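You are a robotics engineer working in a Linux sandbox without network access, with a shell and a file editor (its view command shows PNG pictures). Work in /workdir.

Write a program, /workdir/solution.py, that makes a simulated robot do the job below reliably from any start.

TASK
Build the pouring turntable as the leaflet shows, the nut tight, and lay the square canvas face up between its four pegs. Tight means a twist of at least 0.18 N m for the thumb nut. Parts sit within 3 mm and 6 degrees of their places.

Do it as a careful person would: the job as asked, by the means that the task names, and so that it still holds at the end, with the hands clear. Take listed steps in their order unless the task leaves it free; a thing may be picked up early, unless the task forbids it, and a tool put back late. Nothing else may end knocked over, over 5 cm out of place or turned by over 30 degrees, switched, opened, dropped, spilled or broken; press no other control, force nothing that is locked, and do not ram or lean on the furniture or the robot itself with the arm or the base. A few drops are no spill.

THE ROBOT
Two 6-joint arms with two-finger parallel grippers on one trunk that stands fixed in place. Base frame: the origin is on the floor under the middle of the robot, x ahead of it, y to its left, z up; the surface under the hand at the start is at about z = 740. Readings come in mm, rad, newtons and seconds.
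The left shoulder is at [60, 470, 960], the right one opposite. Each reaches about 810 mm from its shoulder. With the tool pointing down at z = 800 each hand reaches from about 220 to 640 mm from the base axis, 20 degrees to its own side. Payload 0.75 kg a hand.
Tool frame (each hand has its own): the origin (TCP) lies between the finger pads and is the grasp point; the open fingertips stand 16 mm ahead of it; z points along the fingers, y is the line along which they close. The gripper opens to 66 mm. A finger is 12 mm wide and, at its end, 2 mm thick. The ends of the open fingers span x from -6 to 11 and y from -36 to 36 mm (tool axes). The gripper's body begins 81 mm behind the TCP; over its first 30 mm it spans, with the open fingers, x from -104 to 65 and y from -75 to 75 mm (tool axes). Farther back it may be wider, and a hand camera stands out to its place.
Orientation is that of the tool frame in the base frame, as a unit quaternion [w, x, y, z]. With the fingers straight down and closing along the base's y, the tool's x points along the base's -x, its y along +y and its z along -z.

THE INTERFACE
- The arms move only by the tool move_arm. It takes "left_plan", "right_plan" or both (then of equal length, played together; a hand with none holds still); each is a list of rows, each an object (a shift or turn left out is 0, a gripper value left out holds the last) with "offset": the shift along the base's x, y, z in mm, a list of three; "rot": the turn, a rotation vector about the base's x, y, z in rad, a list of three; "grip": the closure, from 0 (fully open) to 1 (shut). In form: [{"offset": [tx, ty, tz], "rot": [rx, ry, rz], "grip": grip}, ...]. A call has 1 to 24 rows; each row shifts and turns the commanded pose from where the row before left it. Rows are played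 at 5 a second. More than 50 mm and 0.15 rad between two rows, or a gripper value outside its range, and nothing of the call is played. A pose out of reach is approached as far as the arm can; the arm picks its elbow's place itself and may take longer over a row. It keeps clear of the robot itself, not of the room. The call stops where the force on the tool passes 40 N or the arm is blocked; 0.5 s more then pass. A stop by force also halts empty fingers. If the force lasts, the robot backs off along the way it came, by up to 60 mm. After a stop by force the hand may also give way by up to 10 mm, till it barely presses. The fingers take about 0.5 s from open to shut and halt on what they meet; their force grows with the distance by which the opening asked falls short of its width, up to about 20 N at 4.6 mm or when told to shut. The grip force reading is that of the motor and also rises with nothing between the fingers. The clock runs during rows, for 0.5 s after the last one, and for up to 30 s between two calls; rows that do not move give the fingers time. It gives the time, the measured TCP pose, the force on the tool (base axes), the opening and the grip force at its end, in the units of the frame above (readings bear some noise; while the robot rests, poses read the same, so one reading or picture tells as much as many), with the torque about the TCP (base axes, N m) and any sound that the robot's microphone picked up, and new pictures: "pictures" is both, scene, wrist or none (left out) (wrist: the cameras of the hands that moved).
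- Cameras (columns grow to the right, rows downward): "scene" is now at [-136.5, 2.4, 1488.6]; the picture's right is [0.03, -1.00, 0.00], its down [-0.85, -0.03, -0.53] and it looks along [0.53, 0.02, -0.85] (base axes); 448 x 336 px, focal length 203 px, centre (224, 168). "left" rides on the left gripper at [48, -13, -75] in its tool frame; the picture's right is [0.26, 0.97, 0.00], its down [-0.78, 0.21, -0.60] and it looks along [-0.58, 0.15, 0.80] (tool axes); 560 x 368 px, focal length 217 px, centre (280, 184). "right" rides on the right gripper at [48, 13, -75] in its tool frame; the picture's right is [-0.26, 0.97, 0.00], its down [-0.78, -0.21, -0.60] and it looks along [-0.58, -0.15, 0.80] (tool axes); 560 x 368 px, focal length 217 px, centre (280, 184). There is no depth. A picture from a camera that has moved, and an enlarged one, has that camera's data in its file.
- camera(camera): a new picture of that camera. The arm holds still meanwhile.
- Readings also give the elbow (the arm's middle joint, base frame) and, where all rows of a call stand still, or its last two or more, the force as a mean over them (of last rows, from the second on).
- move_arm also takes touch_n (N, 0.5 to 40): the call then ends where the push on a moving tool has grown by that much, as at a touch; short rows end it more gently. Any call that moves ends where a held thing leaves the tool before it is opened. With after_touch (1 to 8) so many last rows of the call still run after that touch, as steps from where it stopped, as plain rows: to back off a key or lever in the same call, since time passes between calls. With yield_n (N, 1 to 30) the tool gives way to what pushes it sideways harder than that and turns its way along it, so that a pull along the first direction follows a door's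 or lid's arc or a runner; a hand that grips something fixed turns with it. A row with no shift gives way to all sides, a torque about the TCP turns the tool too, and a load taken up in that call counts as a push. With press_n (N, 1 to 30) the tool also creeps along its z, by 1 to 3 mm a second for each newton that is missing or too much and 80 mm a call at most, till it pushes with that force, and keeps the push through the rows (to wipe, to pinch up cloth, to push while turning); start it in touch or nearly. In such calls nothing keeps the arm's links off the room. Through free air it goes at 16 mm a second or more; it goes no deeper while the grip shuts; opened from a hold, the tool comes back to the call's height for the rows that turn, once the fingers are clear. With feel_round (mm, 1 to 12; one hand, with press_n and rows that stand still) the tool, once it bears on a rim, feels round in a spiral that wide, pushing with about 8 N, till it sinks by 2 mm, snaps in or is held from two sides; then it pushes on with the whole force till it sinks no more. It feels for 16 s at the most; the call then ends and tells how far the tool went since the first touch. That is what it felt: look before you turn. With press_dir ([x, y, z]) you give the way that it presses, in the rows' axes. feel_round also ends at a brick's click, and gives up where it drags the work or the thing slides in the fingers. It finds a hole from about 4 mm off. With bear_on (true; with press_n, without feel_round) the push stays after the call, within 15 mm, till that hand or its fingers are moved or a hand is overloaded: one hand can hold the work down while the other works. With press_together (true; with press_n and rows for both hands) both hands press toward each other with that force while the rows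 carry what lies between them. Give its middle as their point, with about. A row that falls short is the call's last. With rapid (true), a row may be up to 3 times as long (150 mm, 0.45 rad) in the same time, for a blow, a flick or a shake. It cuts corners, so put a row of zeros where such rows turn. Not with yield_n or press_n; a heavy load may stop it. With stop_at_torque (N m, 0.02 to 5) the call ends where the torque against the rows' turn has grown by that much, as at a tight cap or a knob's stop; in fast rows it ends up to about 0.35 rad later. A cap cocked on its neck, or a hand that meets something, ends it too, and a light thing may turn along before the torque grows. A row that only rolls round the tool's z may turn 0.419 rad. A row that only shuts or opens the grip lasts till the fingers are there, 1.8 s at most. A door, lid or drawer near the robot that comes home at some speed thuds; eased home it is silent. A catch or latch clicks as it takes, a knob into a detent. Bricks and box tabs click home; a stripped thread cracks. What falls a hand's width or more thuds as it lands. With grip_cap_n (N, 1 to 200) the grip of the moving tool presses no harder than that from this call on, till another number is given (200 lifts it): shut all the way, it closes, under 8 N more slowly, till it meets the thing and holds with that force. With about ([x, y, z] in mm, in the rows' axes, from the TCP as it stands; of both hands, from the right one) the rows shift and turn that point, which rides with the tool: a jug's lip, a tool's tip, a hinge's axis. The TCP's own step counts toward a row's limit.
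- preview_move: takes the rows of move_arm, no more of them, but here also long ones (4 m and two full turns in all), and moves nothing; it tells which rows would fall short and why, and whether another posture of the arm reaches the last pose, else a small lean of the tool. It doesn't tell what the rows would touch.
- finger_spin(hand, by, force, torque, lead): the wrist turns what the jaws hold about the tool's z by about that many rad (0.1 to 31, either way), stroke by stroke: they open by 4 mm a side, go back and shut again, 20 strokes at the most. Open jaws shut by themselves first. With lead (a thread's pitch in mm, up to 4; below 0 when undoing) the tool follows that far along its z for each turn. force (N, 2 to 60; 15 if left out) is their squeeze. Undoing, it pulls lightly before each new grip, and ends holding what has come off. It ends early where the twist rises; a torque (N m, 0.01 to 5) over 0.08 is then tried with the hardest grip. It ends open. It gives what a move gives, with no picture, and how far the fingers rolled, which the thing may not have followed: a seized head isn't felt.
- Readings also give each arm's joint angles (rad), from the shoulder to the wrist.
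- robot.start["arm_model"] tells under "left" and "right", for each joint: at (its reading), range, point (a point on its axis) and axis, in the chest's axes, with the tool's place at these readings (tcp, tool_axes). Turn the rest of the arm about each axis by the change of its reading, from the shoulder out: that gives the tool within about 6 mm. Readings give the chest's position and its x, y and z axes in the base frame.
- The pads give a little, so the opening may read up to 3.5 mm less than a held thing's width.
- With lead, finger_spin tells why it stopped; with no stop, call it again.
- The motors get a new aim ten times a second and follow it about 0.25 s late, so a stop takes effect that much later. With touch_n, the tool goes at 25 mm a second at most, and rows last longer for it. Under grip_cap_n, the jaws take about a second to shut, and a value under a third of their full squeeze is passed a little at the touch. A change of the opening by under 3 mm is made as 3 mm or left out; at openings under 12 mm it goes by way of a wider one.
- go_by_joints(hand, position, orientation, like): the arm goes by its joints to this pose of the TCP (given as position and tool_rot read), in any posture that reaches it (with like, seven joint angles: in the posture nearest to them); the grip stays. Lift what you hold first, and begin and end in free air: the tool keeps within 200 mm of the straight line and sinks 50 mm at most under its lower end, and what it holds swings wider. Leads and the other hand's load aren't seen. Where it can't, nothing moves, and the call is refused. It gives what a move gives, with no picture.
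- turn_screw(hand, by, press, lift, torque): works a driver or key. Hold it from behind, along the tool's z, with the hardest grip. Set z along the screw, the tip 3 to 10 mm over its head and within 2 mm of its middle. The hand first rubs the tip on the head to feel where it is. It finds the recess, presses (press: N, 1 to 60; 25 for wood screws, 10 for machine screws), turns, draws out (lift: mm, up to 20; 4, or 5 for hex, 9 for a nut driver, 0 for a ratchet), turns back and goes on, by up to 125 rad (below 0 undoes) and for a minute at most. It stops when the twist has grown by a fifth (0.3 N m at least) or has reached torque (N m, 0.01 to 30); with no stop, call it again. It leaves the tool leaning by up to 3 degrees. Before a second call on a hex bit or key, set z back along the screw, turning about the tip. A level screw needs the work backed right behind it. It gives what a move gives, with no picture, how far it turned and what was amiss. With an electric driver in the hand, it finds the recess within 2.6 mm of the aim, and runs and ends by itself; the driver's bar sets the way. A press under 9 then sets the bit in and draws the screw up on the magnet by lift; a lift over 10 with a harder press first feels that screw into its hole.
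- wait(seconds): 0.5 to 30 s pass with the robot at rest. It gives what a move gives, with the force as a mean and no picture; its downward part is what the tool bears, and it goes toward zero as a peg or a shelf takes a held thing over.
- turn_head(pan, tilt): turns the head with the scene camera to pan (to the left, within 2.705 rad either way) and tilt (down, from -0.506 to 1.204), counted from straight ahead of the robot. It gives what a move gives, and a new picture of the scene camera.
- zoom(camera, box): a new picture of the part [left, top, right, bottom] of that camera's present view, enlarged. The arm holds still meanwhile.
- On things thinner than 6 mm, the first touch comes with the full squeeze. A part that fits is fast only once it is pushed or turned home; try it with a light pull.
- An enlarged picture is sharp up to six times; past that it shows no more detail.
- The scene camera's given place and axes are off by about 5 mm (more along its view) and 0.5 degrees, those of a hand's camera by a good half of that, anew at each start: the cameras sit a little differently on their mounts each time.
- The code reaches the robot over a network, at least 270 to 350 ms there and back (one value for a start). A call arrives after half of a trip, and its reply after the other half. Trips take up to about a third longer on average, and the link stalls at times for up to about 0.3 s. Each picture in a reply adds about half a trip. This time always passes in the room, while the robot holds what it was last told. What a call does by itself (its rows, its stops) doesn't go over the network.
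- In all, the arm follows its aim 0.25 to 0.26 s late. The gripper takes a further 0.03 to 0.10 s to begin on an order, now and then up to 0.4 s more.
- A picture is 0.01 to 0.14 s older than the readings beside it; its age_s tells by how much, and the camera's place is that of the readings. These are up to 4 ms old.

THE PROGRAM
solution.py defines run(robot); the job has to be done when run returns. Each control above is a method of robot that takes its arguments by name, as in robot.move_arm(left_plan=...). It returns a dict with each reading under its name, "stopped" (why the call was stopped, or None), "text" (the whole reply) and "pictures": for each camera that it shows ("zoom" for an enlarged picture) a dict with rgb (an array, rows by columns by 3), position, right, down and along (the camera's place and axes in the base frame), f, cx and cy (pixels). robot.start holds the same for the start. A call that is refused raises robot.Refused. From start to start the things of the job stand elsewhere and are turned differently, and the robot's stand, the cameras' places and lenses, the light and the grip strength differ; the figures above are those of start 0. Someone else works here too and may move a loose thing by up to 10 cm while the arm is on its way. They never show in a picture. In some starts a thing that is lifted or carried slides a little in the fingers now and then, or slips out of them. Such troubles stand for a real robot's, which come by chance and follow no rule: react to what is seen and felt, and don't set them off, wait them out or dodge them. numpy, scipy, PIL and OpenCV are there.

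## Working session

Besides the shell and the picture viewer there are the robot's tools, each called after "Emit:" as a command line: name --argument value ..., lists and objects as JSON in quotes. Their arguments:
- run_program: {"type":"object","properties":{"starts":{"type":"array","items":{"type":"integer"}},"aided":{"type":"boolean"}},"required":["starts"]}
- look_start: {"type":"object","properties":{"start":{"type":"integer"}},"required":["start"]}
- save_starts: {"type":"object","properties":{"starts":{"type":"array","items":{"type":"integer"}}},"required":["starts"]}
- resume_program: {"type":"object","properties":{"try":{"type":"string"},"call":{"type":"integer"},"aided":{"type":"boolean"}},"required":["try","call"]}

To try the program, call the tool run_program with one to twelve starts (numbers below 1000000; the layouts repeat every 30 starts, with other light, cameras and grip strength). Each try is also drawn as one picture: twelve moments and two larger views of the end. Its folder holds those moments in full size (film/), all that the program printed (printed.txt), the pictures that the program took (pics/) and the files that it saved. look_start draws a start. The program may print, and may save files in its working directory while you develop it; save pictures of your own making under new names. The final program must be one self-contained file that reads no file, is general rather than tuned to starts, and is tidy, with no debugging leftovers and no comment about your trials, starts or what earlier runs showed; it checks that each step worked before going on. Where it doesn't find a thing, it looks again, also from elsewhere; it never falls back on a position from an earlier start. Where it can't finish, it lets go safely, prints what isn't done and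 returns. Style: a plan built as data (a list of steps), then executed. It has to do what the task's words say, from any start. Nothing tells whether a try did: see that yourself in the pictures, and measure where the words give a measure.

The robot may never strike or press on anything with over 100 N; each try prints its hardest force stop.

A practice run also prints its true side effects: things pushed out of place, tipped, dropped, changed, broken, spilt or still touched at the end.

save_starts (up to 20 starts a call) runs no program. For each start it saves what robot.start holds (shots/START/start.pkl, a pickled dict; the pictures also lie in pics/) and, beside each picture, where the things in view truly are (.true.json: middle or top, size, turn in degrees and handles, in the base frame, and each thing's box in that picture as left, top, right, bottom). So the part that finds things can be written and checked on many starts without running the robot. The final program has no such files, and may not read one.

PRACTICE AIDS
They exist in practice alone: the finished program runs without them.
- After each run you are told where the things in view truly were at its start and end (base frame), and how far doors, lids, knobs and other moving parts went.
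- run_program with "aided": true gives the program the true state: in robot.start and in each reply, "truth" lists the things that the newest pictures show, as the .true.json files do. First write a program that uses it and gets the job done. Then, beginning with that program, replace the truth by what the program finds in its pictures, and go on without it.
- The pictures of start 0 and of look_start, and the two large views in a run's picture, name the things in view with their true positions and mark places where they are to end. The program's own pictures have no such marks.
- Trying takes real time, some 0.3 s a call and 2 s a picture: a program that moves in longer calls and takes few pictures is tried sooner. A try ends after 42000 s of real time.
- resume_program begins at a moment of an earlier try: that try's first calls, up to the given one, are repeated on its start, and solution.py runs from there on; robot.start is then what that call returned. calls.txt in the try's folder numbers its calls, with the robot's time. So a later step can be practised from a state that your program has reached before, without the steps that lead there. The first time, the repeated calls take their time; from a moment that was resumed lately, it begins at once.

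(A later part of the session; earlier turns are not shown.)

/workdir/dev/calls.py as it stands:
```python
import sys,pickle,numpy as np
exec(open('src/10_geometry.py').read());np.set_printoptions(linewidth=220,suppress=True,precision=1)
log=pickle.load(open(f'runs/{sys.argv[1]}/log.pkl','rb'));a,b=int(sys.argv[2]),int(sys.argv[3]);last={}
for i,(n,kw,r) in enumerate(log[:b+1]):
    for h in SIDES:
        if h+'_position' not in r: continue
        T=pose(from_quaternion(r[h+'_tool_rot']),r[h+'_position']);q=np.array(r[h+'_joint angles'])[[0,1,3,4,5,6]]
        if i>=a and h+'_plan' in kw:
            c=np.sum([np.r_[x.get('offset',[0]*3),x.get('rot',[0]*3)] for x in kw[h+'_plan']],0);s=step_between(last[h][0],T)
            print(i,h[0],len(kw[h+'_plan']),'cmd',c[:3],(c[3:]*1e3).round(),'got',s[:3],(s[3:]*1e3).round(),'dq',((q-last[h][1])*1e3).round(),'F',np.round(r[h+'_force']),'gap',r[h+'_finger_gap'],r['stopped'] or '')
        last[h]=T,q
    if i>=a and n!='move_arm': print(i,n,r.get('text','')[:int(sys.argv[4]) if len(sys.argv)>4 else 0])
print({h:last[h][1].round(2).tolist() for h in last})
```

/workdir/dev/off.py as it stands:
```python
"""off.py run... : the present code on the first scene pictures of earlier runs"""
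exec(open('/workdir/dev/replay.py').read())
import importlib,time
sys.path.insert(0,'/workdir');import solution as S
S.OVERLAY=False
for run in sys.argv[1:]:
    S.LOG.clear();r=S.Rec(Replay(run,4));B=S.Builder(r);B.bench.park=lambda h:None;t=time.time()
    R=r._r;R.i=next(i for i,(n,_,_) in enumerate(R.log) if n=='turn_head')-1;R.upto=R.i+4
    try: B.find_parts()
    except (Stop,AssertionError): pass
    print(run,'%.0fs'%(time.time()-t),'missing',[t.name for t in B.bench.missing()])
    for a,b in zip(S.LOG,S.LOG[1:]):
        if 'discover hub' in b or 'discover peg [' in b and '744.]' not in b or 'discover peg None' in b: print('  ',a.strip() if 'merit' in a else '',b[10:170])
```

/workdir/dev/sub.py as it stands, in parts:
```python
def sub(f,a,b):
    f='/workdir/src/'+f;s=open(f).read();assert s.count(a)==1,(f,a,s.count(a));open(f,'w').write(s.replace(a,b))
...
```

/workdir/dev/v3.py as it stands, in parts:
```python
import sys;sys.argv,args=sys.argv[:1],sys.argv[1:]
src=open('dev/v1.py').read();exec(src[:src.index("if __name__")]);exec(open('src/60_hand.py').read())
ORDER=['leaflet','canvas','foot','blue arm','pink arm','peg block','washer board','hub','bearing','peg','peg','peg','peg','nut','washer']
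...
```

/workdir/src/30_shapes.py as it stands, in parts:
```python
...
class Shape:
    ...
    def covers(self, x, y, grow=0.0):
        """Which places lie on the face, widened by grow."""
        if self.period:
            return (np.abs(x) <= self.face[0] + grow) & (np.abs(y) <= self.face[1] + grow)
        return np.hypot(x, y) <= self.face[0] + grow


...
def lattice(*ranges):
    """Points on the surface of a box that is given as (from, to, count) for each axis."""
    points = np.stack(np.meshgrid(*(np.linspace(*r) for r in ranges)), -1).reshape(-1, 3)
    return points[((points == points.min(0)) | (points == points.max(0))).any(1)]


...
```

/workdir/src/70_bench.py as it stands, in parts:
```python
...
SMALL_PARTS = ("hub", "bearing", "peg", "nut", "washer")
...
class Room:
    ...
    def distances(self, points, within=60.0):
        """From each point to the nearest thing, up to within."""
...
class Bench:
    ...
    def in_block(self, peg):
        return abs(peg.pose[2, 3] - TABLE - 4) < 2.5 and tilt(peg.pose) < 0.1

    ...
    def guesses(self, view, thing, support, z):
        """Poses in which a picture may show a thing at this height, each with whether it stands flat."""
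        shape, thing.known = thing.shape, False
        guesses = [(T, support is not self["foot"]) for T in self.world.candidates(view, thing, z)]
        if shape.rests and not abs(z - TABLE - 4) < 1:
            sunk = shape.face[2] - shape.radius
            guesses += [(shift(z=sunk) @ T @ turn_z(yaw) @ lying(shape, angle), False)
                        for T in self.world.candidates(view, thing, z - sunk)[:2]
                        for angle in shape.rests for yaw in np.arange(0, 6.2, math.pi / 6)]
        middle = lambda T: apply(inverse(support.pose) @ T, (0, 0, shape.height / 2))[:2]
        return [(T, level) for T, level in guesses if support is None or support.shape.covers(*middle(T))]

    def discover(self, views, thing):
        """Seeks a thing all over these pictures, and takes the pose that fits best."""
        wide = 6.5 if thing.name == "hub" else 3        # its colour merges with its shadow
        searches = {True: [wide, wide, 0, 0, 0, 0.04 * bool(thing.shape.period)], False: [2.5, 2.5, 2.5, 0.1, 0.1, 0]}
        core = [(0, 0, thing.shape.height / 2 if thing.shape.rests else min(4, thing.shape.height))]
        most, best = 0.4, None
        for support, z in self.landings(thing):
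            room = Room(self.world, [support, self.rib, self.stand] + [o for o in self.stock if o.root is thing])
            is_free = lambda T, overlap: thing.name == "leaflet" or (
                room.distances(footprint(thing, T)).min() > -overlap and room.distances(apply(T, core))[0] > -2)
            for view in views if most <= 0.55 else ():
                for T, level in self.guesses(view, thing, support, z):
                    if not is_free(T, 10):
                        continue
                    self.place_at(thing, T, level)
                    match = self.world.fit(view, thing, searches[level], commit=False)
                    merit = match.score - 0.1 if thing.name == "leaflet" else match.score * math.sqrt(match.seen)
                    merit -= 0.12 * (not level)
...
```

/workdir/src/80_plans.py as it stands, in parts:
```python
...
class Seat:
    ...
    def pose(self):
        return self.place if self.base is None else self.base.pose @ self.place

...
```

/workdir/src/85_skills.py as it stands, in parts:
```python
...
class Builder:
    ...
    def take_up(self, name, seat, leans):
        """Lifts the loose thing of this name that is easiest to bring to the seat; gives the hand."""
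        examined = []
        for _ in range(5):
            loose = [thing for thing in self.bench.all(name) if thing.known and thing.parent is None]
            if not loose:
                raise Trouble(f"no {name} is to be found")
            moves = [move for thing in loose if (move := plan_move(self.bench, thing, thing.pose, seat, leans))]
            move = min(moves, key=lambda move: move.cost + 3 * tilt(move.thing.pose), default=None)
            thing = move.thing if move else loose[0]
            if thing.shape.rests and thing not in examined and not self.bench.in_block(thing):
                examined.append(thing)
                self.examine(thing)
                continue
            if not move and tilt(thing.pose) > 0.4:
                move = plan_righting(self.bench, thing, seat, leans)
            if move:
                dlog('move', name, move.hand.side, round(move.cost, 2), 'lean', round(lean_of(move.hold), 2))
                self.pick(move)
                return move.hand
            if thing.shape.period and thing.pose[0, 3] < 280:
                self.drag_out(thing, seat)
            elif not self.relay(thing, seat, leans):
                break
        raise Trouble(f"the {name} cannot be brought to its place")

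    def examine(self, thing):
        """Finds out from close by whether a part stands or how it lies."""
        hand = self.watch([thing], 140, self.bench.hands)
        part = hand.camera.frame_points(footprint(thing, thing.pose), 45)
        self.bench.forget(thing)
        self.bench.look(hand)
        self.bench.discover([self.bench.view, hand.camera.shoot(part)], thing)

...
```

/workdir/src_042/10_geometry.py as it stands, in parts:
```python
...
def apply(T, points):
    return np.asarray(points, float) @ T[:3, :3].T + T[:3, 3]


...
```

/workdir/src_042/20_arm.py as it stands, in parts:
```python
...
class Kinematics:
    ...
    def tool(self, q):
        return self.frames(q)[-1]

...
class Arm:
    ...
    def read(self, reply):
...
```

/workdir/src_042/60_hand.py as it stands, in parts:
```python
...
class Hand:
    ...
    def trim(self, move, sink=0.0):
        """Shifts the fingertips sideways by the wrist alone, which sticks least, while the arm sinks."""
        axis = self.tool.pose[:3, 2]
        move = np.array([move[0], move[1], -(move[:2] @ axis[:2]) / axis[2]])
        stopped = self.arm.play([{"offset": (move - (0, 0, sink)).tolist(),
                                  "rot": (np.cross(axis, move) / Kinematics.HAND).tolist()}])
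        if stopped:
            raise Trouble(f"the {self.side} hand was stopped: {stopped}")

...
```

```bash
cd /workdir; grep -n -B12 -A6 "TROUBLE" runs/046_start10/log.txt | cut -c1-220; echo ======; grep -n -B8 -A12 "TROUBLE" runs/046_start13/log.txt | cut -c1-260
```

```text
221-#702 STOPPED stopped in row 1 (left hand): it sank and bears again, or is held from two sides; the commanded pose is now the measured one
222-   felt [-0.14 -3.05  2.45]
223-   lower 1 | 2.4 e1.9 F1 | 2.0 e1.1 F3 | 2.0 e1.0 F4
224-   push [-0.9   0.44 -0.82] [-7.1 11.5 24.2]
225-#716 pic103 left: *foot! 0.00/0.0(-1.6,-3.6,0.6), *pink arm 0.69/0.4(-1.8,-5.0,0.4)
226-#717 pic104 left: *peg 0.49/0.4(-1.9,-4.0,0.6)
227-   gauge peg [0.49 0.49 0.49 0.   0.  ] [-0.48 -0.07  0.36] (-1.7,-4.3,0.3)
228-== lay the canvas between the pegs canvas
229-#721 pic105 right: hub! 0.32/0.7, *foot! 0.00/0.0(-1.7,-3.4,0.5), *blue arm 0.73/2.1(-1.1,-4.3,0.1), *peg 0.71/1.6(-1.8,-3.4,0.6), *peg 0.70/0.7(-1.6,-4.1,0.6), *peg 0.77/1.6(-0.5,-4.6,-0.2), *peg 0.77/0.8(-1.7,-3.9,
230-canvas left 1.77 [-68.   38.   18.5] [ 0.77 -0.43 -0.48]
231-#726 pic106 left: *canvas 0.87/1.1(-0.1,-4.0,0.3)
232-#729 pic107 left: *canvas 0.86/1.2(0.1,-4.0,0.3)
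233:!! TROUBLE no free way for the left hand
234-== recover
235-#743 pic111 scene: 
236-#743 pic111 scene: foot 0.71/1.2(-1.9,-2.8,0.5)
237-#743 pic111 scene: foot 0.68/0.4(-1.8,-2.9,0.6)
238-  merit 0.81 tilt 0
239-  discover leaflet [719.  68. 740.] 
======
221-#653 pic101 right: *peg 0.53/0.7(-2.6,-2.1,0.0)
222-#660 pic102 right: pink arm 0.78/3.7, hub! 0.16/0.5, *foot! 0.33/0.4(-2.5,-2.2,0.3), *blue arm 0.64/2.2(-3.2,-2.0,-0.1), *peg 0.60/1.0(-3.0,-1.3,0.3)
223-#663 pic103 right: hub! 0.19/0.4, *foot 0.35/0.7(-2.5,-2.0,0.2), *blue arm 0.53/1.8(-3.1,-2.0,-0.2), *peg 0.60/0.8(-3.0,-1.1,0.2)
224-   lower 4 | 11.8 e0.8 F2 | 10.6 e1.8 F3 | 7.6 e0.9 F2 | 7.2 e2.1 F6 | 6.5 e4.1 F10
225-   push [-1.33  3.09  9.33] [-2.6 -2.4 28.8]
226-#681 pic104 right: hub! 0.15/0.1, *foot! 0.27/0.4(-2.5,-2.0,0.2), *blue arm 0.72/2.4(-2.1,-1.8,-0.2), *peg! 0.20/2.5(-1.7,1.1,-2.8)
227-#682 pic105 right: *foot 0.35/0.6(-2.4,-2.0,0.2), *blue arm 0.71/1.3(-2.0,-1.8,-0.2), *peg 0.63/3.5(-1.9,-0.9,-1.1)
228-#687 pic106 right: *foot! 0.00/0.0(-2.4,-2.0,0.2), *blue arm 0.67/0.4(-2.0,-1.8,-0.2), *peg 0.64/1.9(-1.9,-1.1,-1.3)
229:!! TROUBLE row 1 steps farther than a row can; nothing moved
230-== recover
231-#695 pic110 scene: foot 0.66/0.9(-2.4,-2.2,0.2), hub! 0.30/1.3
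232-#695 pic110 scene: foot 0.59/0.9(-2.4,-2.3,0.2), hub! 0.33/1.6
233-#695 pic110 scene: 
234-== put a peg into the second hole of the blue arm peg
235-#698 pic111 right: hub! 0.27/0.6, *foot 0.53/0.3(-2.4,-2.4,0.2), *blue arm 0.82/1.7(-2.1,-2.3,-0.1), *peg 0.74/0.8(-3.2,-2.3,-0.7)
236-#701 pic112 right: hub! 0.11/0.2, *foot 0.54/0.3(-2.5,-2.4,0.2), *blue arm 0.79/1.6(-2.1,-2.3,-0.1), *peg 0.72/0.4(-3.2,-2.2,-0.6)
237-   lower 3 | 12.9 e0.9 F2 | 10.7 e0.9 F3 | 10.1 e1.0 F3 | 7.7 e0.3 F4 | 4.6 e0.9 F6 | 2.4 e2.6 F8 | 1.8 e3.6 F8
238-   push [0.41 2.13 6.09] [0.  2.8 9.3]
239-#717 pic113 right: *foot 0.69/0.3(-2.5,-2.4,0.3), *blue arm 0.74/1.4(-3.0,-2.4,-0.1)
240-#718 pic114 right: foot 0.57/1.3(-2.4,-2.4,0.2), *peg 0.72/0.7(-2.8,-2.4,-0.6)
241-   gauge peg [0.71 0.72 0.72 0.71 0.72] [-0.36  0.02  5.39] (-2.8,-2.4,-0.8)
```

```bash
cd /workdir; python3 dev/calls.py 046_start13 663 690 | cut -c1-200; sed -n 241,262p runs/046_start13/log.txt | cut -c1-220; python3 - <<'E'
import pickle,glob
for d in sorted(glob.glob('runs/046*')): print(d,[l.strip()[:80] for l in open(d+'/log.txt') if l.startswith('   push')])
E
```

```text
663 zoom 
664 r 1 cmd [ 0.3  0.7 -4. ] [ 3. -1. -0.] got [-0.1  0.5 -2.9] [ 6. -1. -0.] dq [  0.   0.   9.   0. -16.   0.] F [2. 5. 2.] gap 26.3 
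665 r 1 cmd [-0.2  1.2 -2.4] [ 6.  1. -0.] got [ 0.3  1.9 -0.5] [ 9. -5. -0.] dq [  0.   0.   2.   0. -10.   0.] F [2. 3. 2.] gap 26.3 
666 r 1 cmd [-0.5 -0.4 -2. ] [-2.  2.  0.] got [-0.7 -0.1 -0.7] [2. 4. 2.] dq [ 2.  0.  3.  3. -4. -4.] F [0. 2. 2.] gap 26.3 
667 r 1 cmd [ 0.1 -0.4 -1.5] [-2. -1. -0.] got [-0.3 -0.9 -2.7] [-3.  0.  1.] dq [ 0.  0.  9.  0. -5.  0.] F [0. 4. 2.] gap 26.3 
668 r 1 cmd [0.4 0.4 0. ] [ 2. -2. -0.] got [-0.1 -0.1 -0.2] [-1.  2.  2.] dq [ 0.  0.  0.  0.  0. -1.] F [-2. -6.  1.] gap 26.3 
669 r 1 cmd [0.5 0.5 0. ] [ 3. -2. -0.] got [ 0.   0.  -0.2] [0. 0. 0.] dq [0. 2. 0. 0. 0. 0.] F [-2. -5.  1.] gap 26.3 
670 r 1 cmd [0.5 0.5 0. ] [ 3. -2. -0.] got [0.5 1.5 0. ] [ 8. -4. -0.] dq [  0.   0.   0.   0. -10.   0.] F [1. 0. 0.] gap 26.3 
671 r 1 cmd [ 0.1 -0.8 -0. ] [-4. -0. -0.] got [ 0.4 -1.9 -0.4] [-10.  -0.   0.] dq [ 0.  0.  0. -5. 10.  0.] F [-2. -7.  1.] gap 26.3 
672 r 1 cmd [-0.4  0.7 -2.5] [3. 2. 0.] got [ 0.2  1.  -1.5] [ 4. -2.  1.] dq [ 0.  3.  0.  0. -7.  0.] F [-2. -6.  2.] gap 26.3 
673 r 1 cmd [-0.6 -0.2 -2.5] [-1.  3.  0.] got [ 0.   1.2 -1.2] [ 4. -2. -0.] dq [ 0.  2.  0.  0. -7.  0.] F [-0. -3.  3.] gap 26.3 
674 r 1 cmd [-0.6 -1.3 -2.5] [-6.  3.  0.] got [-1.3 -0.9 -3. ] [-2.  6.  0.] dq [ 0.  2.  7.  5. -5.  0.] F [-1. -5.  2.] gap 26.3 
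675 r 1 cmd [ 0.2 -0.2 -5. ] [-1. -1. -0.] got [-0.5  0.9 -0.4] [ 4.  1. -0.] dq [ 1.  0.  0.  2. -5.  0.] F [ 0. -0.  6.] gap 26.3 
676 r 1 cmd [ 0.4 -0.5 -5. ] [-2. -2. -0.] got [-0.8  1.7 -0.7] [ 7. -2.  2.] dq [ 2.  0.  3.  0. -9.  0.] F [ 0.  2. 10.] gap 26.3 
677 r 24 cmd [ -1.4 -16.6 -36.5] [-47. -74. -17.] got [-3.5 -1.2 -3.9] [ 27. -99.  -2.] dq [  38.  -44.  100.  -98. -108.   71.] F [-3. -2. 29.] gap 26.3 
678 r 4 cmd [ 2.2 18.2 44.1] [ 94. -24.   5.] got [-1.5 -1.8 -4.6] [-11.   7.   1.] dq [0. 7. 3. 4. 1. 2.] F [1. 8. 1.] gap 26.3 
679 r 1 cmd [-1.1  1.2  0.8] [ 2. -1.  3.] got [0.1 0.3 0.3] [ 3. -0. -1.] dq [ 0. -2.  0.  0. -1.  0.] F [-2. -1.  0.] gap 26.3 
680 r 7 cmd [-0.9  3.1 56.9] [28. -7.  3.] got [ 3.1  0.8 45.7] [ 1. -7. -7.] dq [ -3. -47. -71.  -2. 115.  -4.] F [ 1.  2. -4.] gap 26.3 
681 zoom 
682 camera 
683 r 12 cmd [-11.7 -51.2 -29.3] [-516.  237.  -98.] got [-11.3 -47.  -23.3] [-495.  227.  -85.] dq [ -37.  337. -492.   93.  694.    9.] F [ 6. 18. -2.] gap 26.3 
684 r 9 cmd [ -6.1  -7.3 -21.6] [-26.   5.  -1.] got [ -4.6 -10.4 -20.4] [-30.   9. -12.] dq [  0. -21. 122.   7. -68.  12.] F [ 4.  8. -4.] gap 26.3 
685 r 8 cmd [ 3.9 14.2  1.2] [ 3. -4.  3.] got [ 3.9 13.9 -1. ] [ 2.  1. -0.] dq [   0.  117. -231.    0.  112.    2.] F [ 6. 19. -2.] gap 26.3 
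686 r 14 cmd [-13.8 -40.7  -5.8] [-3. -2.  7.] got [ -9.8 -38.8   0.9] [  6. -18.   1.] dq [   2. -262.  510.  -14. -258.    2.] F [ 7. 15. -1.] gap 26.3 
687 zoom 
688 l 1 cmd [ 1.  -0.6  0.3] [-1. -0. -2.] got [-0.3  0.1  0.1] [0. 2. 0.] dq [-2.  0.  0.  0.  2.  0.] F [-1. -0. -2.] gap 39.6 
689 r 1 cmd [ 2.8 -0.8 -2.5] [-4.  1. -6.] got [ 0.1 -0.1  0.1] [-1.  2. -0.] dq [-2.  0.  0.  0.  0.  0.] F [ 1. -2. -1.] gap 26.3 
690 r 7 cmd [ 0.1 -1.  51.8] [18. -7.  0.] got [-0.5 -1.8 43.5] [1. 6. 1.] dq [  0. -57. -39.   3.  98.  -4.] F [ 1.  4. -5.] gap 26.3 
{'left': [0.06, -0.24, 2.09, -0.02, 1.29, 0.06], 'right': [1.27, 0.82, 0.96, 0.0, 1.85, -0.01]}
   gauge peg [0.71 0.72 0.72 0.71 0.72] [-0.36  0.02  5.39] (-2.8,-2.4,-0.8)
press down
#723 pic115 left: *foot 0.51/0.8(-2.4,-2.4,0.2), *blue arm 0.59/1.6(-3.1,-2.4,-0.1)
#726 pic116 left: *foot 0.49/0.5(-2.5,-2.4,0.3), *blue arm 0.56/1.6(-3.2,-2.5,-0.1)
   push [ 0.43  0.91 -1.33] [-2.5  1.6 34.9]
#736 pic117 left: *foot 0.45/0.5(-2.4,-2.4,0.3), *blue arm 0.53/1.2(-2.1,-1.6,-0.1)
#737 pic118 left: *peg 0.65/0.8(-2.1,-1.6,-0.0)
   gauge peg [0.65 0.65 0.65 0.65 0.  ] [ 0.12 -0.2   0.12] (-2.0,-1.6,-0.1)
== put a peg into the first hole of the pink arm peg
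move peg left 2.17 lean 0.0
#741 pic119 left: foot 0.47/0.5(-2.3,-2.3,0.2), *peg 0.60/1.6(-1.5,-2.5,-0.1)
#746 pic120 left: foot 0.52/0.6(-2.2,-2.2,0.2), *peg 0.48/0.8(-1.6,-2.5,-0.1)
#755 pic121 left: *foot 0.53/0.3(-2.2,-2.3,0.2), *pink arm 0.72/1.0(-1.5,-2.4,-0.1), *peg 0.58/1.7(-2.3,-1.9,0.9)
#757 pic122 left: *foot 0.50/0.2(-2.2,-2.3,0.2), *pink arm 0.71/0.9(-1.5,-2.4,-0.0), *peg 0.58/0.8(-1.6,-1.7,0.4)
   lower 2 | 11.7 e0.6 F3 | 9.7 e0.3 F4 | 7.5 e0.4 F6 | 2.5 e1.8 F7
   push [-0.41  0.3  -1.27] [ 0.9  0.2 23.3]
#771 pic123 left: *foot 0.55/0.3(-2.2,-2.4,0.2), *pink arm 0.73/1.1(-1.5,-1.5,-0.0)
#772 pic124 left: foot 0.50/1.8(-2.2,-2.3,0.2), *peg 0.59/0.6(-2.3,-1.5,0.3)
   gauge peg [0.59 0.59 0.59 0.33 0.  ] [-0.04  0.15  0.  ] (-2.3,-1.5,0.2)
== put a peg into the second hole of the pink arm peg
move peg right 0.61 lean 0.0
#775 pic125 right: *peg 0.67/1.7(-2.1,-3.8,0.1)
runs/046_start10 ['push [-0.54 -1.03 -0.77] [ 2.2  1.4 24.9]', 'push [ 0.51  0.05 -2.15] [-1.2 -0.3 23.3]', 'push [-1.56 -1.44 -1.82] [ 0.9  6.5 25.3]', 'push [-0.9   0.44 -0.82] [-7.1 11.5 24.2]']
runs/046_start12 []
runs/046_start13 ['push [ 0.57  0.32 -0.03] [ 3.1  3.8 26.5]', 'push [ 0.27  2.57 -2.49] [-0.7  2.2 34.3]', 'push [-1.33  3.09  9.33] [-2.6 -2.4 28.8]', 'push [0.41 2.13 6.09] [0.  2.8 9.3]', 'push [ 0.43  0.91 -1.33] [-2.5  1.6 34.9]', 'push [-0.41  0.3  -1.27] [ 0.9  0.2 23.3]', 'push [ 2.01 -0.58 -0.43] [-0.9 -3.8 23. ]']
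runs/046_start14 ['push [-2.56  1.74 -0.22] [ 0.2 -0.4 25.5]', 'push [ 0.37 -0.81 -1.32] [-0.3 -1.  22.5]', 'push [ 1.84 -1.2  -1.94] [ 1.7  4.9 25.4]', 'push [1.67 0.24 0.03] [ 3.   0.5 25.2]']
runs/046_start15 ['push [-0.93  2.19 -1.15] [ 7.9 11.6 28.4]', 'push [ 0.1  -0.02 -0.9 ] [ 0.5  3.8 24.8]', 'push [-2.28 -0.07 -1.87] [ 3.2 11.7 26.7]', 'push [-0.47  0.19 -1.95] [ 0.1 -3.  22.4]']
runs/046_start9 ['push [-2.94  2.18 -0.79] [ 3.1  7.4 27.9]', 'push [ 1.25 -1.95 -1.75] [-2.1 -3.8 19.8]', 'push [-1.96 -1.93 -7.48] [-3.6 -4.2 24.5]', 'push [-2.08  0.31 -1.68] [-0.4  0.4 23.7]']
```

```bash
cd /workdir; cat dev/fake.py; cat dev/t19.py; python3 dev/calls.py 046_start10 722 736 | cut -c1-200; sed -n 239,275p runs/046_start10/log.txt | cut -c1-200
```

```text
import sys,json,pickle,glob,time
for f in sorted(glob.glob('src/*.py')): exec(open(f).read())
np.set_printoptions(linewidth=200,suppress=True,precision=2)
LOG=['']
def dlog(*a): pass
NAMES={'spindle foot':'foot','square blank canvas':'canvas','blue cross arm':'blue arm','pink cross arm':'pink arm','peg block':'peg block','washer board':'washer board','turntable hub':'hub','thrust bearing':'bearing','canvas peg':'peg','steel washer':'washer','thumb nut':'nut','leaflet':'leaflet'}
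def truth(s):
    seen={}
    for c in ['scene','left','right']:
        for t in json.load(open(f'shots/{s}/pics/000_{c}.true.json'))['things']: seen[(t['name'],tuple(t['centre']))]=t
    return list(seen.values())
def fake(s):
    class Rb: start=pickle.load(open(f'shots/{s}/start.pkl','rb'))
    B=Builder(Rb);b=B.bench
    for t in truth(s):
        n=NAMES.get(t['name'])
        if not n: continue
        th=next(x for x in b.all(n) if not x.known);c=t['centre'];yaw=math.radians(t['yaw'])
        if n=='leaflet': T=shift(c[0],c[1],TABLE)@turn_z(yaw+math.pi/2)@shift(-71.5)
        else: T=shift(c[0],c[1],round(c[2]-th.shape.height/2+.3))@turn_z(yaw)
        b.world.put(th,None,T,np.zeros(6))
    for n in ('canvas','washer'):
        if b[n].known and (n=='canvas' or b['washer board'].known): b.add_support(b[n])
    return B,b
def assemble(b,upto):
    w=b.world;z=np.zeros(6)
    w.put(b['bearing'],b['foot'],shift(z=30),z);w.put(b['hub'],b['foot'],shift(z=41),z)
def fill(b):
    w=b.world;z=np.zeros(6)
    if not b['pink arm'].known: w.put(b['pink arm'],None,shift(200,b['blue arm'].pose[1,3]-30,TABLE)@turn_z(1.55),z)
def shove(b):
    p=plan_shove(b)
    if p: b['foot'].local=pose(t=p[2])@b['foot'].local
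exec(open('dev/fake.py').read())
z=np.zeros(6)
for s in range(20):
    B,b=fake(s);fill(b);assemble(b,2);shove(b);w=b.world
    b['foot'].local=pose(t=b['foot'].pose[:3,3])
    msg=f"{s} foot {b['foot'].pose[:2,3].round()} "
    for yaw in (0.3,0.7,1.1,1.5):
        w.put(b['blue arm'],b['hub'],shift(z=28)@turn_z(yaw),z);w.put(b['pink arm'],b['blue arm'],turn_z(math.pi/2),z)
        msg+='| '
        if yaw==.3 or 1:
            try: a,h=plan_brace(b,b.left);msg+='B%.1f '%(math.pi-tilt(h))
            except Trouble: msg+='B-- '
        keep=[(p.local,p.known) for p in b.all('peg')]
        for p,(arm,x) in zip(b.all('peg'),itertools.product(('blue arm','pink arm'),(-82,82))): w.put(p,b[arm],shift(x,0,2),z)
        t0=time.time()
        try: m,st=plan_canvas_move(b,Seat(b['blue arm'],shift(z=26),14,3,0,QUARTER_TURNS));msg+='C%s%.1f '%(m.hand.side[0],m.cost)
        except Trouble: msg+='C---- '
        for p,(l,k) in zip(b.all('peg'),keep): w.put(p,None,l,z);p.known=k
    print(msg,'%.1fs'%(time.time()-t0))
722 l 2 cmd [0 0 0] [0. 0. 0.] got [-0.2  0.3 -0.1] [2. 0. 0.] dq [ 0.  0.  0. -2.  0.  1.] F [ 2. -1. -0.] gap 66.0 
723 l 24 cmd [ 73.  -46.7  -1. ] [ 1233.   135. -2366.] got [ 72.5 -43.2   2.1] [ 1070.   302. -2394.] dq [  463.    38.   179.  -934.  -396. -1581.] F [ 3. -1.  3.] gap 66.0 
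724 l 24 cmd [ -11.6 -153.6 -117.4] [ 1365.   -59. -1531.] got [ -11.  -157.  -117.1] [ 1434.    73. -1502.] dq [  344.   454.   194. -1168.   -93.  -536.] F [ 2. -2.  4.] gap 66.0 
725 l 3 cmd [-11.6  -2.2 -51.3] [-39.  32. -43.] got [-10.6  -1.8 -51.7] [-40.  31. -34.] dq [   0.  182.   26. -207.   91.  281.] F [ 1. -3.  4.] gap 66.0 
726 camera 
727 l 2 cmd [ 12.6  -2.7 -22.1] [ -5. -15.   6.] got [  7.7   0.5 -25.7] [ 1. -7. -4.] dq [-27. 117. -35. -79.  59.  77.] F [-4.  3.  6.] gap 66.0 
728 l 1 cmd [ 5.2 -0.5  0.4] [6. 2. 7.] got [ 5.4 -0.9  0.7] [-1. -2.  6.] dq [ -8.   1. -15.   5.  -8. -12.] F [-4.  3.  3.] gap 66.0 
729 camera 
730 l 4 cmd [40.1 -4.3  0.6] [ 6. -2.  1.] got [40.1 -3.5  0.7] [5. 5. 6.] dq [ -95.   23. -114.  -43.  -86.  -68.] F [-4.  3.  4.] gap 66.0 
731 l 1 cmd [ 3.1 -1.7 -0.5] [-2. -6. -4.] got [ 2.3 -2.2 -1.5] [ 4. -5. -4.] dq [  0.  11. -10.  -5.   5.  -2.] F [-4.  3.  5.] gap 66.0 
732 l 2 cmd [0 0 0] [0. 0. 0.] got [ 1.6 -2.4  2.5] [ -1. -12.  -8.] dq [ 0.  0. -4. -9.  9.  0.] F [-4.  2.  3.] gap 24.1 
733 l 10 cmd [-0.4 -2.1 44.7] [ -99. -485.   -5.] got [ 1.   1.9 40.6] [ -89. -465.   -0.] dq [ 42. 176.  16. -61. 630. 150.] F [-3.  2.  6.] gap 16.3 
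734 l 1 cmd [-0.8  0.8  0. ] [2. 4. 0.] got [ 0.  -0.3  0.8] [-4. -4.  0.] dq [2. 2. 0. 0. 5. 2.] F [-0. -0.  2.] gap 16.3 
735 l 7 cmd [-3.3  2.4 49.6] [-5. -8. -4.] got [-2.4  1.3 45.1] [-7.  2. -3.] dq [   0. -182.   66.    5.  -94.  -60.] F [  4.  -3. -10.] gap 16.3 
736 r 1 cmd [-0.2 -1.2  0.2] [-1.  1.  0.] got [ 0.  -0.5  0. ] [-4.  2. -1.] dq [0. 0. 0. 0. 2. 0.] F [ 1. -0. -0.] gap 66.0 
{'left': [0.79, 0.56, 2.41, -2.52, 1.4, -1.66], 'right': [1.35, 0.42, 1.34, -0.57, 1.28, 1.51]}
  discover leaflet [719.  68. 740.] 
== lay the canvas between the pegs canvas
#746 pic112 right: *foot 0.68/0.9(-1.5,-3.0,0.5), *blue arm 0.79/2.1(-1.6,-3.6,0.1), *peg 0.72/1.1(-2.3,-2.8,0.3), *peg 0.77/1.2(-2.1,-3.3,0.2), *peg 0.76/1.9(-1.1,-3.9,0.1), *peg 0.79/0.8(-2.2,-3.1,0
#749 pic113 right: *foot! 0.00/0.0(-1.3,-3.0,0.5), *blue arm 0.73/0.8(-1.4,-3.6,0.1), *canvas 0.93/1.4(-2.3,-2.8,0.7)
#750 pic114 left: peg! 0.65/0.5, *foot 0.42/0.8(-1.1,-3.0,0.5), *blue arm 0.58/1.6(-1.1,-3.5,0.1), *canvas 0.74/1.2(-2.6,-2.5,0.8)
   canvas [ 4.35  1.97 32.22] 0.044 0.003 [-4.9  4.8  4.3] canvas:[374, -12, 875] y-152 t3
#752 pic115 right: *foot! 0.00/0.0(-1.1,-3.0,0.5), *blue arm 0.76/0.7(-1.1,-3.5,0.1), *canvas 0.93/2.1(-2.3,-3.7,0.5)
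#753 pic116 left: peg! 0.50/0.6, *foot 0.36/1.1(-1.1,-3.1,0.5), *blue arm 0.57/1.3(-1.1,-3.6,0.1), *canvas 0.73/1.2(-2.4,-2.7,-0.3)
   canvas [ 1.08  0.6  32.08] 0.01 0.001 [-6.5  2.1  4.1] canvas:[376, -9, 876] y-152 t1
#755 pic117 right: *foot! 0.00/0.0(-1.1,-3.0,0.5), *blue arm 0.74/0.8(-1.2,-3.5,0.1), *canvas 0.93/1.3(-2.1,-3.0,1.2)
#756 pic118 left: peg! 0.50/1.1, *foot 0.36/1.1(-1.1,-3.1,0.5), *blue arm! 0.55/1.1(-1.2,-3.5,0.1), *canvas 0.72/1.1(-2.4,-2.8,-0.1)
   canvas [ 1.36 -0.42 18.38] 0.012 0.004 [-4.8  2.7  4.7] canvas:[375, -8, 862] y-152 t1
#757 pic119 right: *foot! 0.00/0.0(-1.1,-3.1,0.5), *blue arm 0.73/0.8(-1.2,-3.5,0.1), *canvas 0.93/1.4(-1.7,-3.0,0.2)
#758 pic120 left: peg! 0.48/0.4, *foot 0.40/1.0(-1.1,-3.1,0.5), *blue arm! 0.55/1.2(-1.1,-3.5,0.1), *canvas 0.72/1.2(-1.9,-2.8,0.3)
   canvas [ 1.02 -0.2  18.73] 0.009 0.003 [-4.8  2.7  4.7] canvas:[375, -8, 862] y-152 t0
#760 pic121 right: *foot! 0.00/0.0(-1.0,-3.0,0.5), *blue arm 0.71/1.2(-2.0,-3.4,0.0), *canvas 0.93/1.1(-2.0,-3.4,1.4)
#761 pic122 left: pink arm! 0.37/1.7, *foot 0.37/0.7(-1.0,-3.0,0.5), *blue arm! 0.42/0.5(-2.0,-3.4,0.0), *canvas 0.69/1.2(-2.1,-3.4,-0.7)
   canvas [-0.53  0.33  7.73] 0.011 0.006 [-3.9  1.2  4. ] canvas:[377, -7, 852] y-152 t1
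#764 pic123 right: *foot! 0.00/0.0(-1.0,-3.0,0.5), *blue arm 0.74/0.8(-2.1,-3.3,0.0), *canvas 0.94/0.9(-2.4,-2.7,0.5)
   canvas [-0.35  0.64  0.95] 0.004 0.003 [-5.4  3.2  7.6] canvas:[377, -8, 844] y-152 t0
#770 pic124 right: *foot! 0.00/0.0(-1.0,-3.0,0.5), *blue arm 0.70/0.2(-2.1,-3.4,0.0)
#771 pic125 right: *canvas 0.93/0.4(-2.5,-3.1,0.3)
   gauge canvas [0.93 0.93 0.93 0.93 0.52 0.  ] [-0.14  0.52  0.66] (-2.6,-3.0,0.2)
   canvas [-0.18  0.53  0.03] 0.003 0.001 canvas:[377, -8, 844] y-152 t0
```

```bash
cd /workdir; grep -l "left the tool" runs/*/log.txt | while read f; do echo "$f: $(awk '/^== /{s=substr($0,4,50)} /left the tool/{printf "[%s] ", s}' $f)"; done; ls runs | wc -l; python3 - <<'E'
import pickle,glob
n=0
for f in sorted(glob.glob('runs/0[2-4]*/log.txt')):
    t=open(f).read(); n+=t.count('\nmove ')
print('picks',n)
E
```

```text
runs/030_start3/log.txt: [put the thrust bearing on the spindle bearing] [put the thrust bearing on the spindle bearing] 
runs/033_start4/log.txt: [screw the thumb nut tight nut] [screw the thumb nut tight nut] [screw the thumb nut tight nut] [screw the thumb nut tight nut] 
runs/034_start4/log.txt: [screw the thumb nut tight nut] [screw the thumb nut tight nut] [screw the thumb nut tight nut] [screw the thumb nut tight nut] [screw the thumb nut tight nut] [screw the thumb nut tight nut] 
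runs/038_start0/log.txt: [screw the thumb nut tight nut] [screw the thumb nut tight nut] [screw the thumb nut tight nut] [screw the thumb nut tight nut] 
runs/038_start1/log.txt: [screw the thumb nut tight nut] [screw the thumb nut tight nut] [screw the thumb nut tight nut] [screw the thumb nut tight nut] [screw the thumb nut tight nut] [screw the thumb nut tight nut] 
runs/038_start2/log.txt: [screw the thumb nut tight nut] [screw the thumb nut tight nut] [screw the thumb nut tight nut] [screw the thumb nut tight nut] 
runs/038_start5/log.txt: [screw the thumb nut tight nut] [screw the thumb nut tight nut] 
runs/040_start2/log.txt: [] [] 
runs/041_start2/log.txt: [] [] [] 
runs/042_start9/log.txt: [set the thumb nut on the stud nut] [set the thumb nut on the stud nut] [set the thumb nut on the stud nut] [set the thumb nut on the stud nut] 
79
picks 245
```

```bash
cd /workdir; cat > /tmp/p.py <<'E'
exec(open('/workdir/dev/sub.py').read())
sub('70_bench.py','''support.shape.covers(*middle(T))]''','''support.shape.covers(*middle(T), 5)]''')
sub('70_bench.py','''        core = [(0, 0, thing.shape.height / 2 if thing.shape.rests else min(4, thing.shape.height))]
''','''        half = min(thing.shape.face[:2]) / 2
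        core = lattice((-half, half, 3), (-half, half, 3), [thing.shape.height / 2 if thing.shape.rests else 4] * 2 + [1])
''')
sub('70_bench.py','''room.distances(apply(T, core))[0] > -2)''','''room.distances(apply(T, core)).min() > -2.5)''')
sub('85_skills.py','''            if thing.shape.rests and thing not in examined and not self.bench.in_block(thing):
''','''            doubtful = thing.shape.rests and not self.bench.in_block(thing) or not move and name in SMALL_PARTS
            if doubtful and thing not in examined:
''')
sub('85_skills.py','''"""Finds out from close by whether a part stands or how it lies."""''','''"""Finds out from close by on what a part is, and whether it stands or how it lies."""''')
sub('60_hand.py','''        axis = self.tool.pose[:3, 2]
        move = np.array([move[0], move[1], -(move[:2] @ axis[:2]) / axis[2]])
''','''        axis, move = self.tool.pose[:3, 2], np.clip(move[:2], -8, 8)
        move = np.r_[move, -(move @ axis[:2]) / axis[2]]
''')
E
python3 /tmp/p.py; dev/build.sh ""; sed -i "s/if 'discover hub' in b or/if 'discover hub' in b or 'discover nut' in b or 'discover washer [' in b or/" dev/off.py; export OMP_NUM_THREADS=1 OPENBLAS_NUM_THREADS=1; (python3 dev/off.py 046_start12 046_start13 046_start14 046_start15 042_start4 042_start6 042_start7 042_start8 > /tmp/o1 2>&1 &  python3 dev/off.py 042_start9 042_start11 043_start10 038_start1 038_start2 038_start5 038_start0 037_start3 > /tmp/o2 2>&1; wait); cat /tmp/o1 /tmp/o2 | cut -c1-130
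```

```text
046_start12 13s missing []
   merit 0.86 tilt 0  hub [298. 371. 740.] (-6.2,-1.2,0.5) (0, 0):0.86 (0, 2):0.55 (0, 3):0.43
   merit 0.74 tilt 0  peg [ 536. -275.  740.] (-2.1,-1.3,-0.0) (0, 0):0.74 (0, 1):0.54 (0, 2):0.48 (0, 3):0.52
   merit 0.83 tilt 0  nut [ 533. -127.  748.] (-3.2,-1.2,0.5)
   merit 0.75 tilt 0  washer [546. -69. 756.] (-2.9,-1.1,-0.0)
046_start13 14s missing ['pink arm']
   merit 0.78 tilt 0  hub [277. 131. 740.] (-8.1,-1.3,0.5) (0, 0):0.78 (0, 2):0.42 (0, 3):0.52
   merit 0.7 tilt 0  peg [ 315. -405.  740.] (-4.7,-1.8,-0.0) (0, 0):0.70 (0, 1):0.42 (0, 2):0.47 (0, 3):0.46
   merit 0.7 tilt 0  nut [ 429. -152.  748.] (-5.6,-1.2,0.5)
   merit 0.68 tilt 0  washer [463. -91. 756.] (-6.4,-1.3,-0.0)
046_start14 10s missing ['pink arm']
   merit 0.56 tilt 0  hub [216. 168. 740.] (-3.0,5.3,0.5) (0, 0):0.56 (0, 2):0.29 (0, 3):0.51
   merit 0.73 tilt 0  peg [ 310. -380.  740.] (2.0,5.0,-0.0) (0, 0):0.73 (0, 1):0.45 (0, 2):0.50 (0, 3):0.47
   merit 0.77 tilt 0  nut [ 441. -227.  748.] (1.3,6.3,0.5)
   merit 0.71 tilt 0  washer [ 468. -173.  756.] (0.5,7.1,-0.0)
046_start15 13s missing []
   merit 0.81 tilt 0  hub [519. 132. 740.] (-6.5,-5.0,0.5) (0, 0):0.81 (0, 2):0.55 (0, 3):0.52
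   merit 0.76 tilt 0  peg [ 490. -259.  740.] (-6.7,-5.0,-0.0) (0, 0):0.76 (0, 1):0.51 (0, 2):0.54 (0, 3):0.50
   merit 0.76 tilt 0  nut [ 574. -129.  748.] (-6.4,-5.2,0.5)
   merit 0.74 tilt 0  washer [561. -61. 756.] (-5.6,-4.1,-0.0)
042_start4 12s missing ['pink arm', 'bearing']
   merit 0.78 tilt 0  hub [422. 100. 740.] (-4.8,-0.2,0.5) (0, 0):0.78 (0, 2):0.52 (0, 3):0.50
   merit 0.72 tilt 0  peg [ 311. -348.  740.] (-3.6,-2.5,-0.0) (0, 0):0.72 (0, 1):0.48 (0, 2):0.48 (0, 3):0.44
   merit 0.71 tilt 0  nut [ 471. -171.  748.] (-2.9,-0.6,0.5)
   merit 0.7 tilt 0  washer [477. -97. 756.] (-3.5,-0.9,-0.0)
042_start6 11s missing ['pink arm']
   merit 0.61 tilt 0  hub [226. 149. 740.] (-3.6,2.2,0.5) (0, 0):0.61 (0, 2):0.29 (0, 3):0.56
   merit 0.72 tilt 0  peg [ 441. -370.  740.] (1.0,3.1,-0.0) (0, 1):0.44 (0, 3):0.53 (0, 0):0.72 (0, 2):0.44
   merit 0.68 tilt 0  nut [ 442. -208.  748.] (-0.2,3.2,0.5)
   merit 0.7 tilt 0  washer [ 442. -153.  756.] (-0.7,3.2,0.0)
042_start7 11s missing []
   merit 0.8 tilt 0  hub [246. 140. 740.] (-2.6,0.1,0.5) (0, 0):0.80 (0, 2):0.48 (0, 3):0.56
   merit 0.8 tilt 0  nut [ 544. -241.  748.] (-0.5,1.5,0.5)
   merit 0.77 tilt 0  washer [ 560. -189.  756.] (-0.2,1.1,-0.0)
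042_start8 11s missing ['pink arm']
   merit 0.82 tilt 0  hub [281. 153. 740.] (8.7,-1.1,0.5) (0, 0):0.82 (0, 2):0.49 (0, 3):0.54
   merit 0.77 tilt 0  peg [ 329. -340.  740.] (8.0,-2.7,-0.0) (0, 1):0.51 (0, 3):0.53 (0, 0):0.77 (0, 2):0.52
   merit 0.82 tilt 0  nut [ 462. -160.  748.] (9.0,-3.1,0.5)
   merit 0.75 tilt 0  washer [ 502. -116.  756.] (9.6,-2.7,-0.0)
042_start9 12s missing []
   merit 0.81 tilt 0  hub [308. 256. 740.] (-1.3,7.2,0.5) (0, 0):0.81 (0, 2):0.52 (0, 3):0.52
   merit 0.73 tilt 0  peg [ 461. -363.  740.] (3.0,8.4,-0.0) (0, 0):0.73 (0, 1):0.47 (0, 2):0.47 (0, 3):0.53
   merit 0.73 tilt 0  nut [ 545. -194.  748.] (1.9,8.7,0.5)
   merit 0.74 tilt 0  washer [ 543. -126.  756.] (1.2,8.4,-0.0)
042_start11 12s missing []
   merit 0.81 tilt 0  hub [452. 175. 740.] (-11.6,0.1,0.5) (0, 0):0.81 (0, 2):0.55 (0, 3):0.52
   merit 0.76 tilt 0  nut [571. -94. 748.] (-12.1,-0.1,0.5)
   merit 0.74 tilt 0  washer [563. -45. 756.] (-11.8,0.6,-0.0)
043_start10 12s missing []
   merit 0.81 tilt 0  hub [327.  28. 740.] (-1.1,-7.2,0.5) (0, 0):0.81 (0, 2):0.49 (0, 3):0.56
   merit 0.64 tilt 128  peg [ 440. -370.  766.] (-2.4,-7.9,-0.0) (0, 0):0.53 (0, 1):0.51 (0, 2):0.51 (0, 3):0.64
   merit 0.71 tilt 0  nut [ 526. -258.  748.] (-3.4,-8.1,0.5)
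   merit 0.71 tilt 0  washer [ 536. -204.  756.] (-3.3,-7.9,0.0)
038_start1 11s missing ['bearing']
   merit 0.78 tilt 0  hub [342. 341. 740.] (-1.9,-11.0,0.5) (0, 0):0.78 (0, 2):0.52 (0, 3):0.52
   merit 0.69 tilt 0  nut [ 561. -309.  748.] (-2.5,-12.3,0.5)
   merit 0.69 tilt 0  washer [ 554. -254.  756.] (-1.5,-11.3,-0.0)
038_start2 14s missing []
   merit 0.82 tilt 0  hub [312. 242. 740.] (2.3,-2.2,0.5) (0, 0):0.82 (0, 2):0.54 (0, 3):0.56
   merit 0.76 tilt 0  peg [ 456. -379.  740.] (0.1,-2.8,-0.0) (0, 1):0.58 (0, 0):0.76 (0, 2):0.54 (0, 3):0.55
   merit 0.75 tilt 0  nut [ 600. -126.  748.] (1.3,-3.0,0.5)
   merit 0.71 tilt 0  washer [611. -72. 756.] (1.1,-2.9,-0.0)
038_start5 10s missing ['pink arm']
   merit 0.55 tilt 0  hub [220. 143. 740.] (3.8,0.7,0.5) (0, 0):0.55 (0, 2):0.25 (0, 3):0.52
   merit 0.75 tilt 0  nut [ 501. -158.  748.] (6.4,0.7,0.5)
   merit 0.75 tilt 0  washer [ 503. -104.  756.] (6.1,0.5,-0.0)
038_start0 10s missing ['pink arm']
   merit 0.77 tilt 0  hub [245. 304. 740.] (0.4,3.0,0.5) (0, 0):0.77 (0, 2):0.48 (0, 3):0.54
   merit 0.75 tilt 0  nut [ 478. -187.  748.] (4.0,2.2,0.5)
   merit 0.77 tilt 0  washer [ 464. -133.  756.] (4.6,2.6,-0.0)
Traceback (most recent call last):
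  File "/workdir/dev/off.py", line 7, in <module>
    S.LOG.clear();r=S.Rec(Replay(run,4));B=S.Builder(r);B.bench.park=lambda h:None;t=time.time()
                                           ~~~~~~~~~^^^
  File "/workdir/solution.py", line 1741, in __init__
    self.robot, self.bench = robot, Bench(robot)
                                    ~~~~~^^^^^^^
  File "/workdir/solution.py", line 1195, in __init__
    self.left, self.right = self.hands = [Hand(self.world, robot, side) for side in SIDES]
                                          ~~~~^^^^^^^^^^^^^^^^^^^^^^^^^
  File "/workdir/solution.py", line 996, in __init__
    self.camera = HandCamera(world, robot, self.arm, self.tool)
                  ~~~~~~~~~~^^^^^^^^^^^^^^^^^^^^^^^^^^^^^^^^^^^
  File "/workdir/solution.py", line 974, in __init__
    given = camera_pose(robot.start["pictures"][arm.side])
                        ~~~~~~~~~~~~~~~~~~~~~~~^^^^^^^^^^
KeyError: 'left'
```

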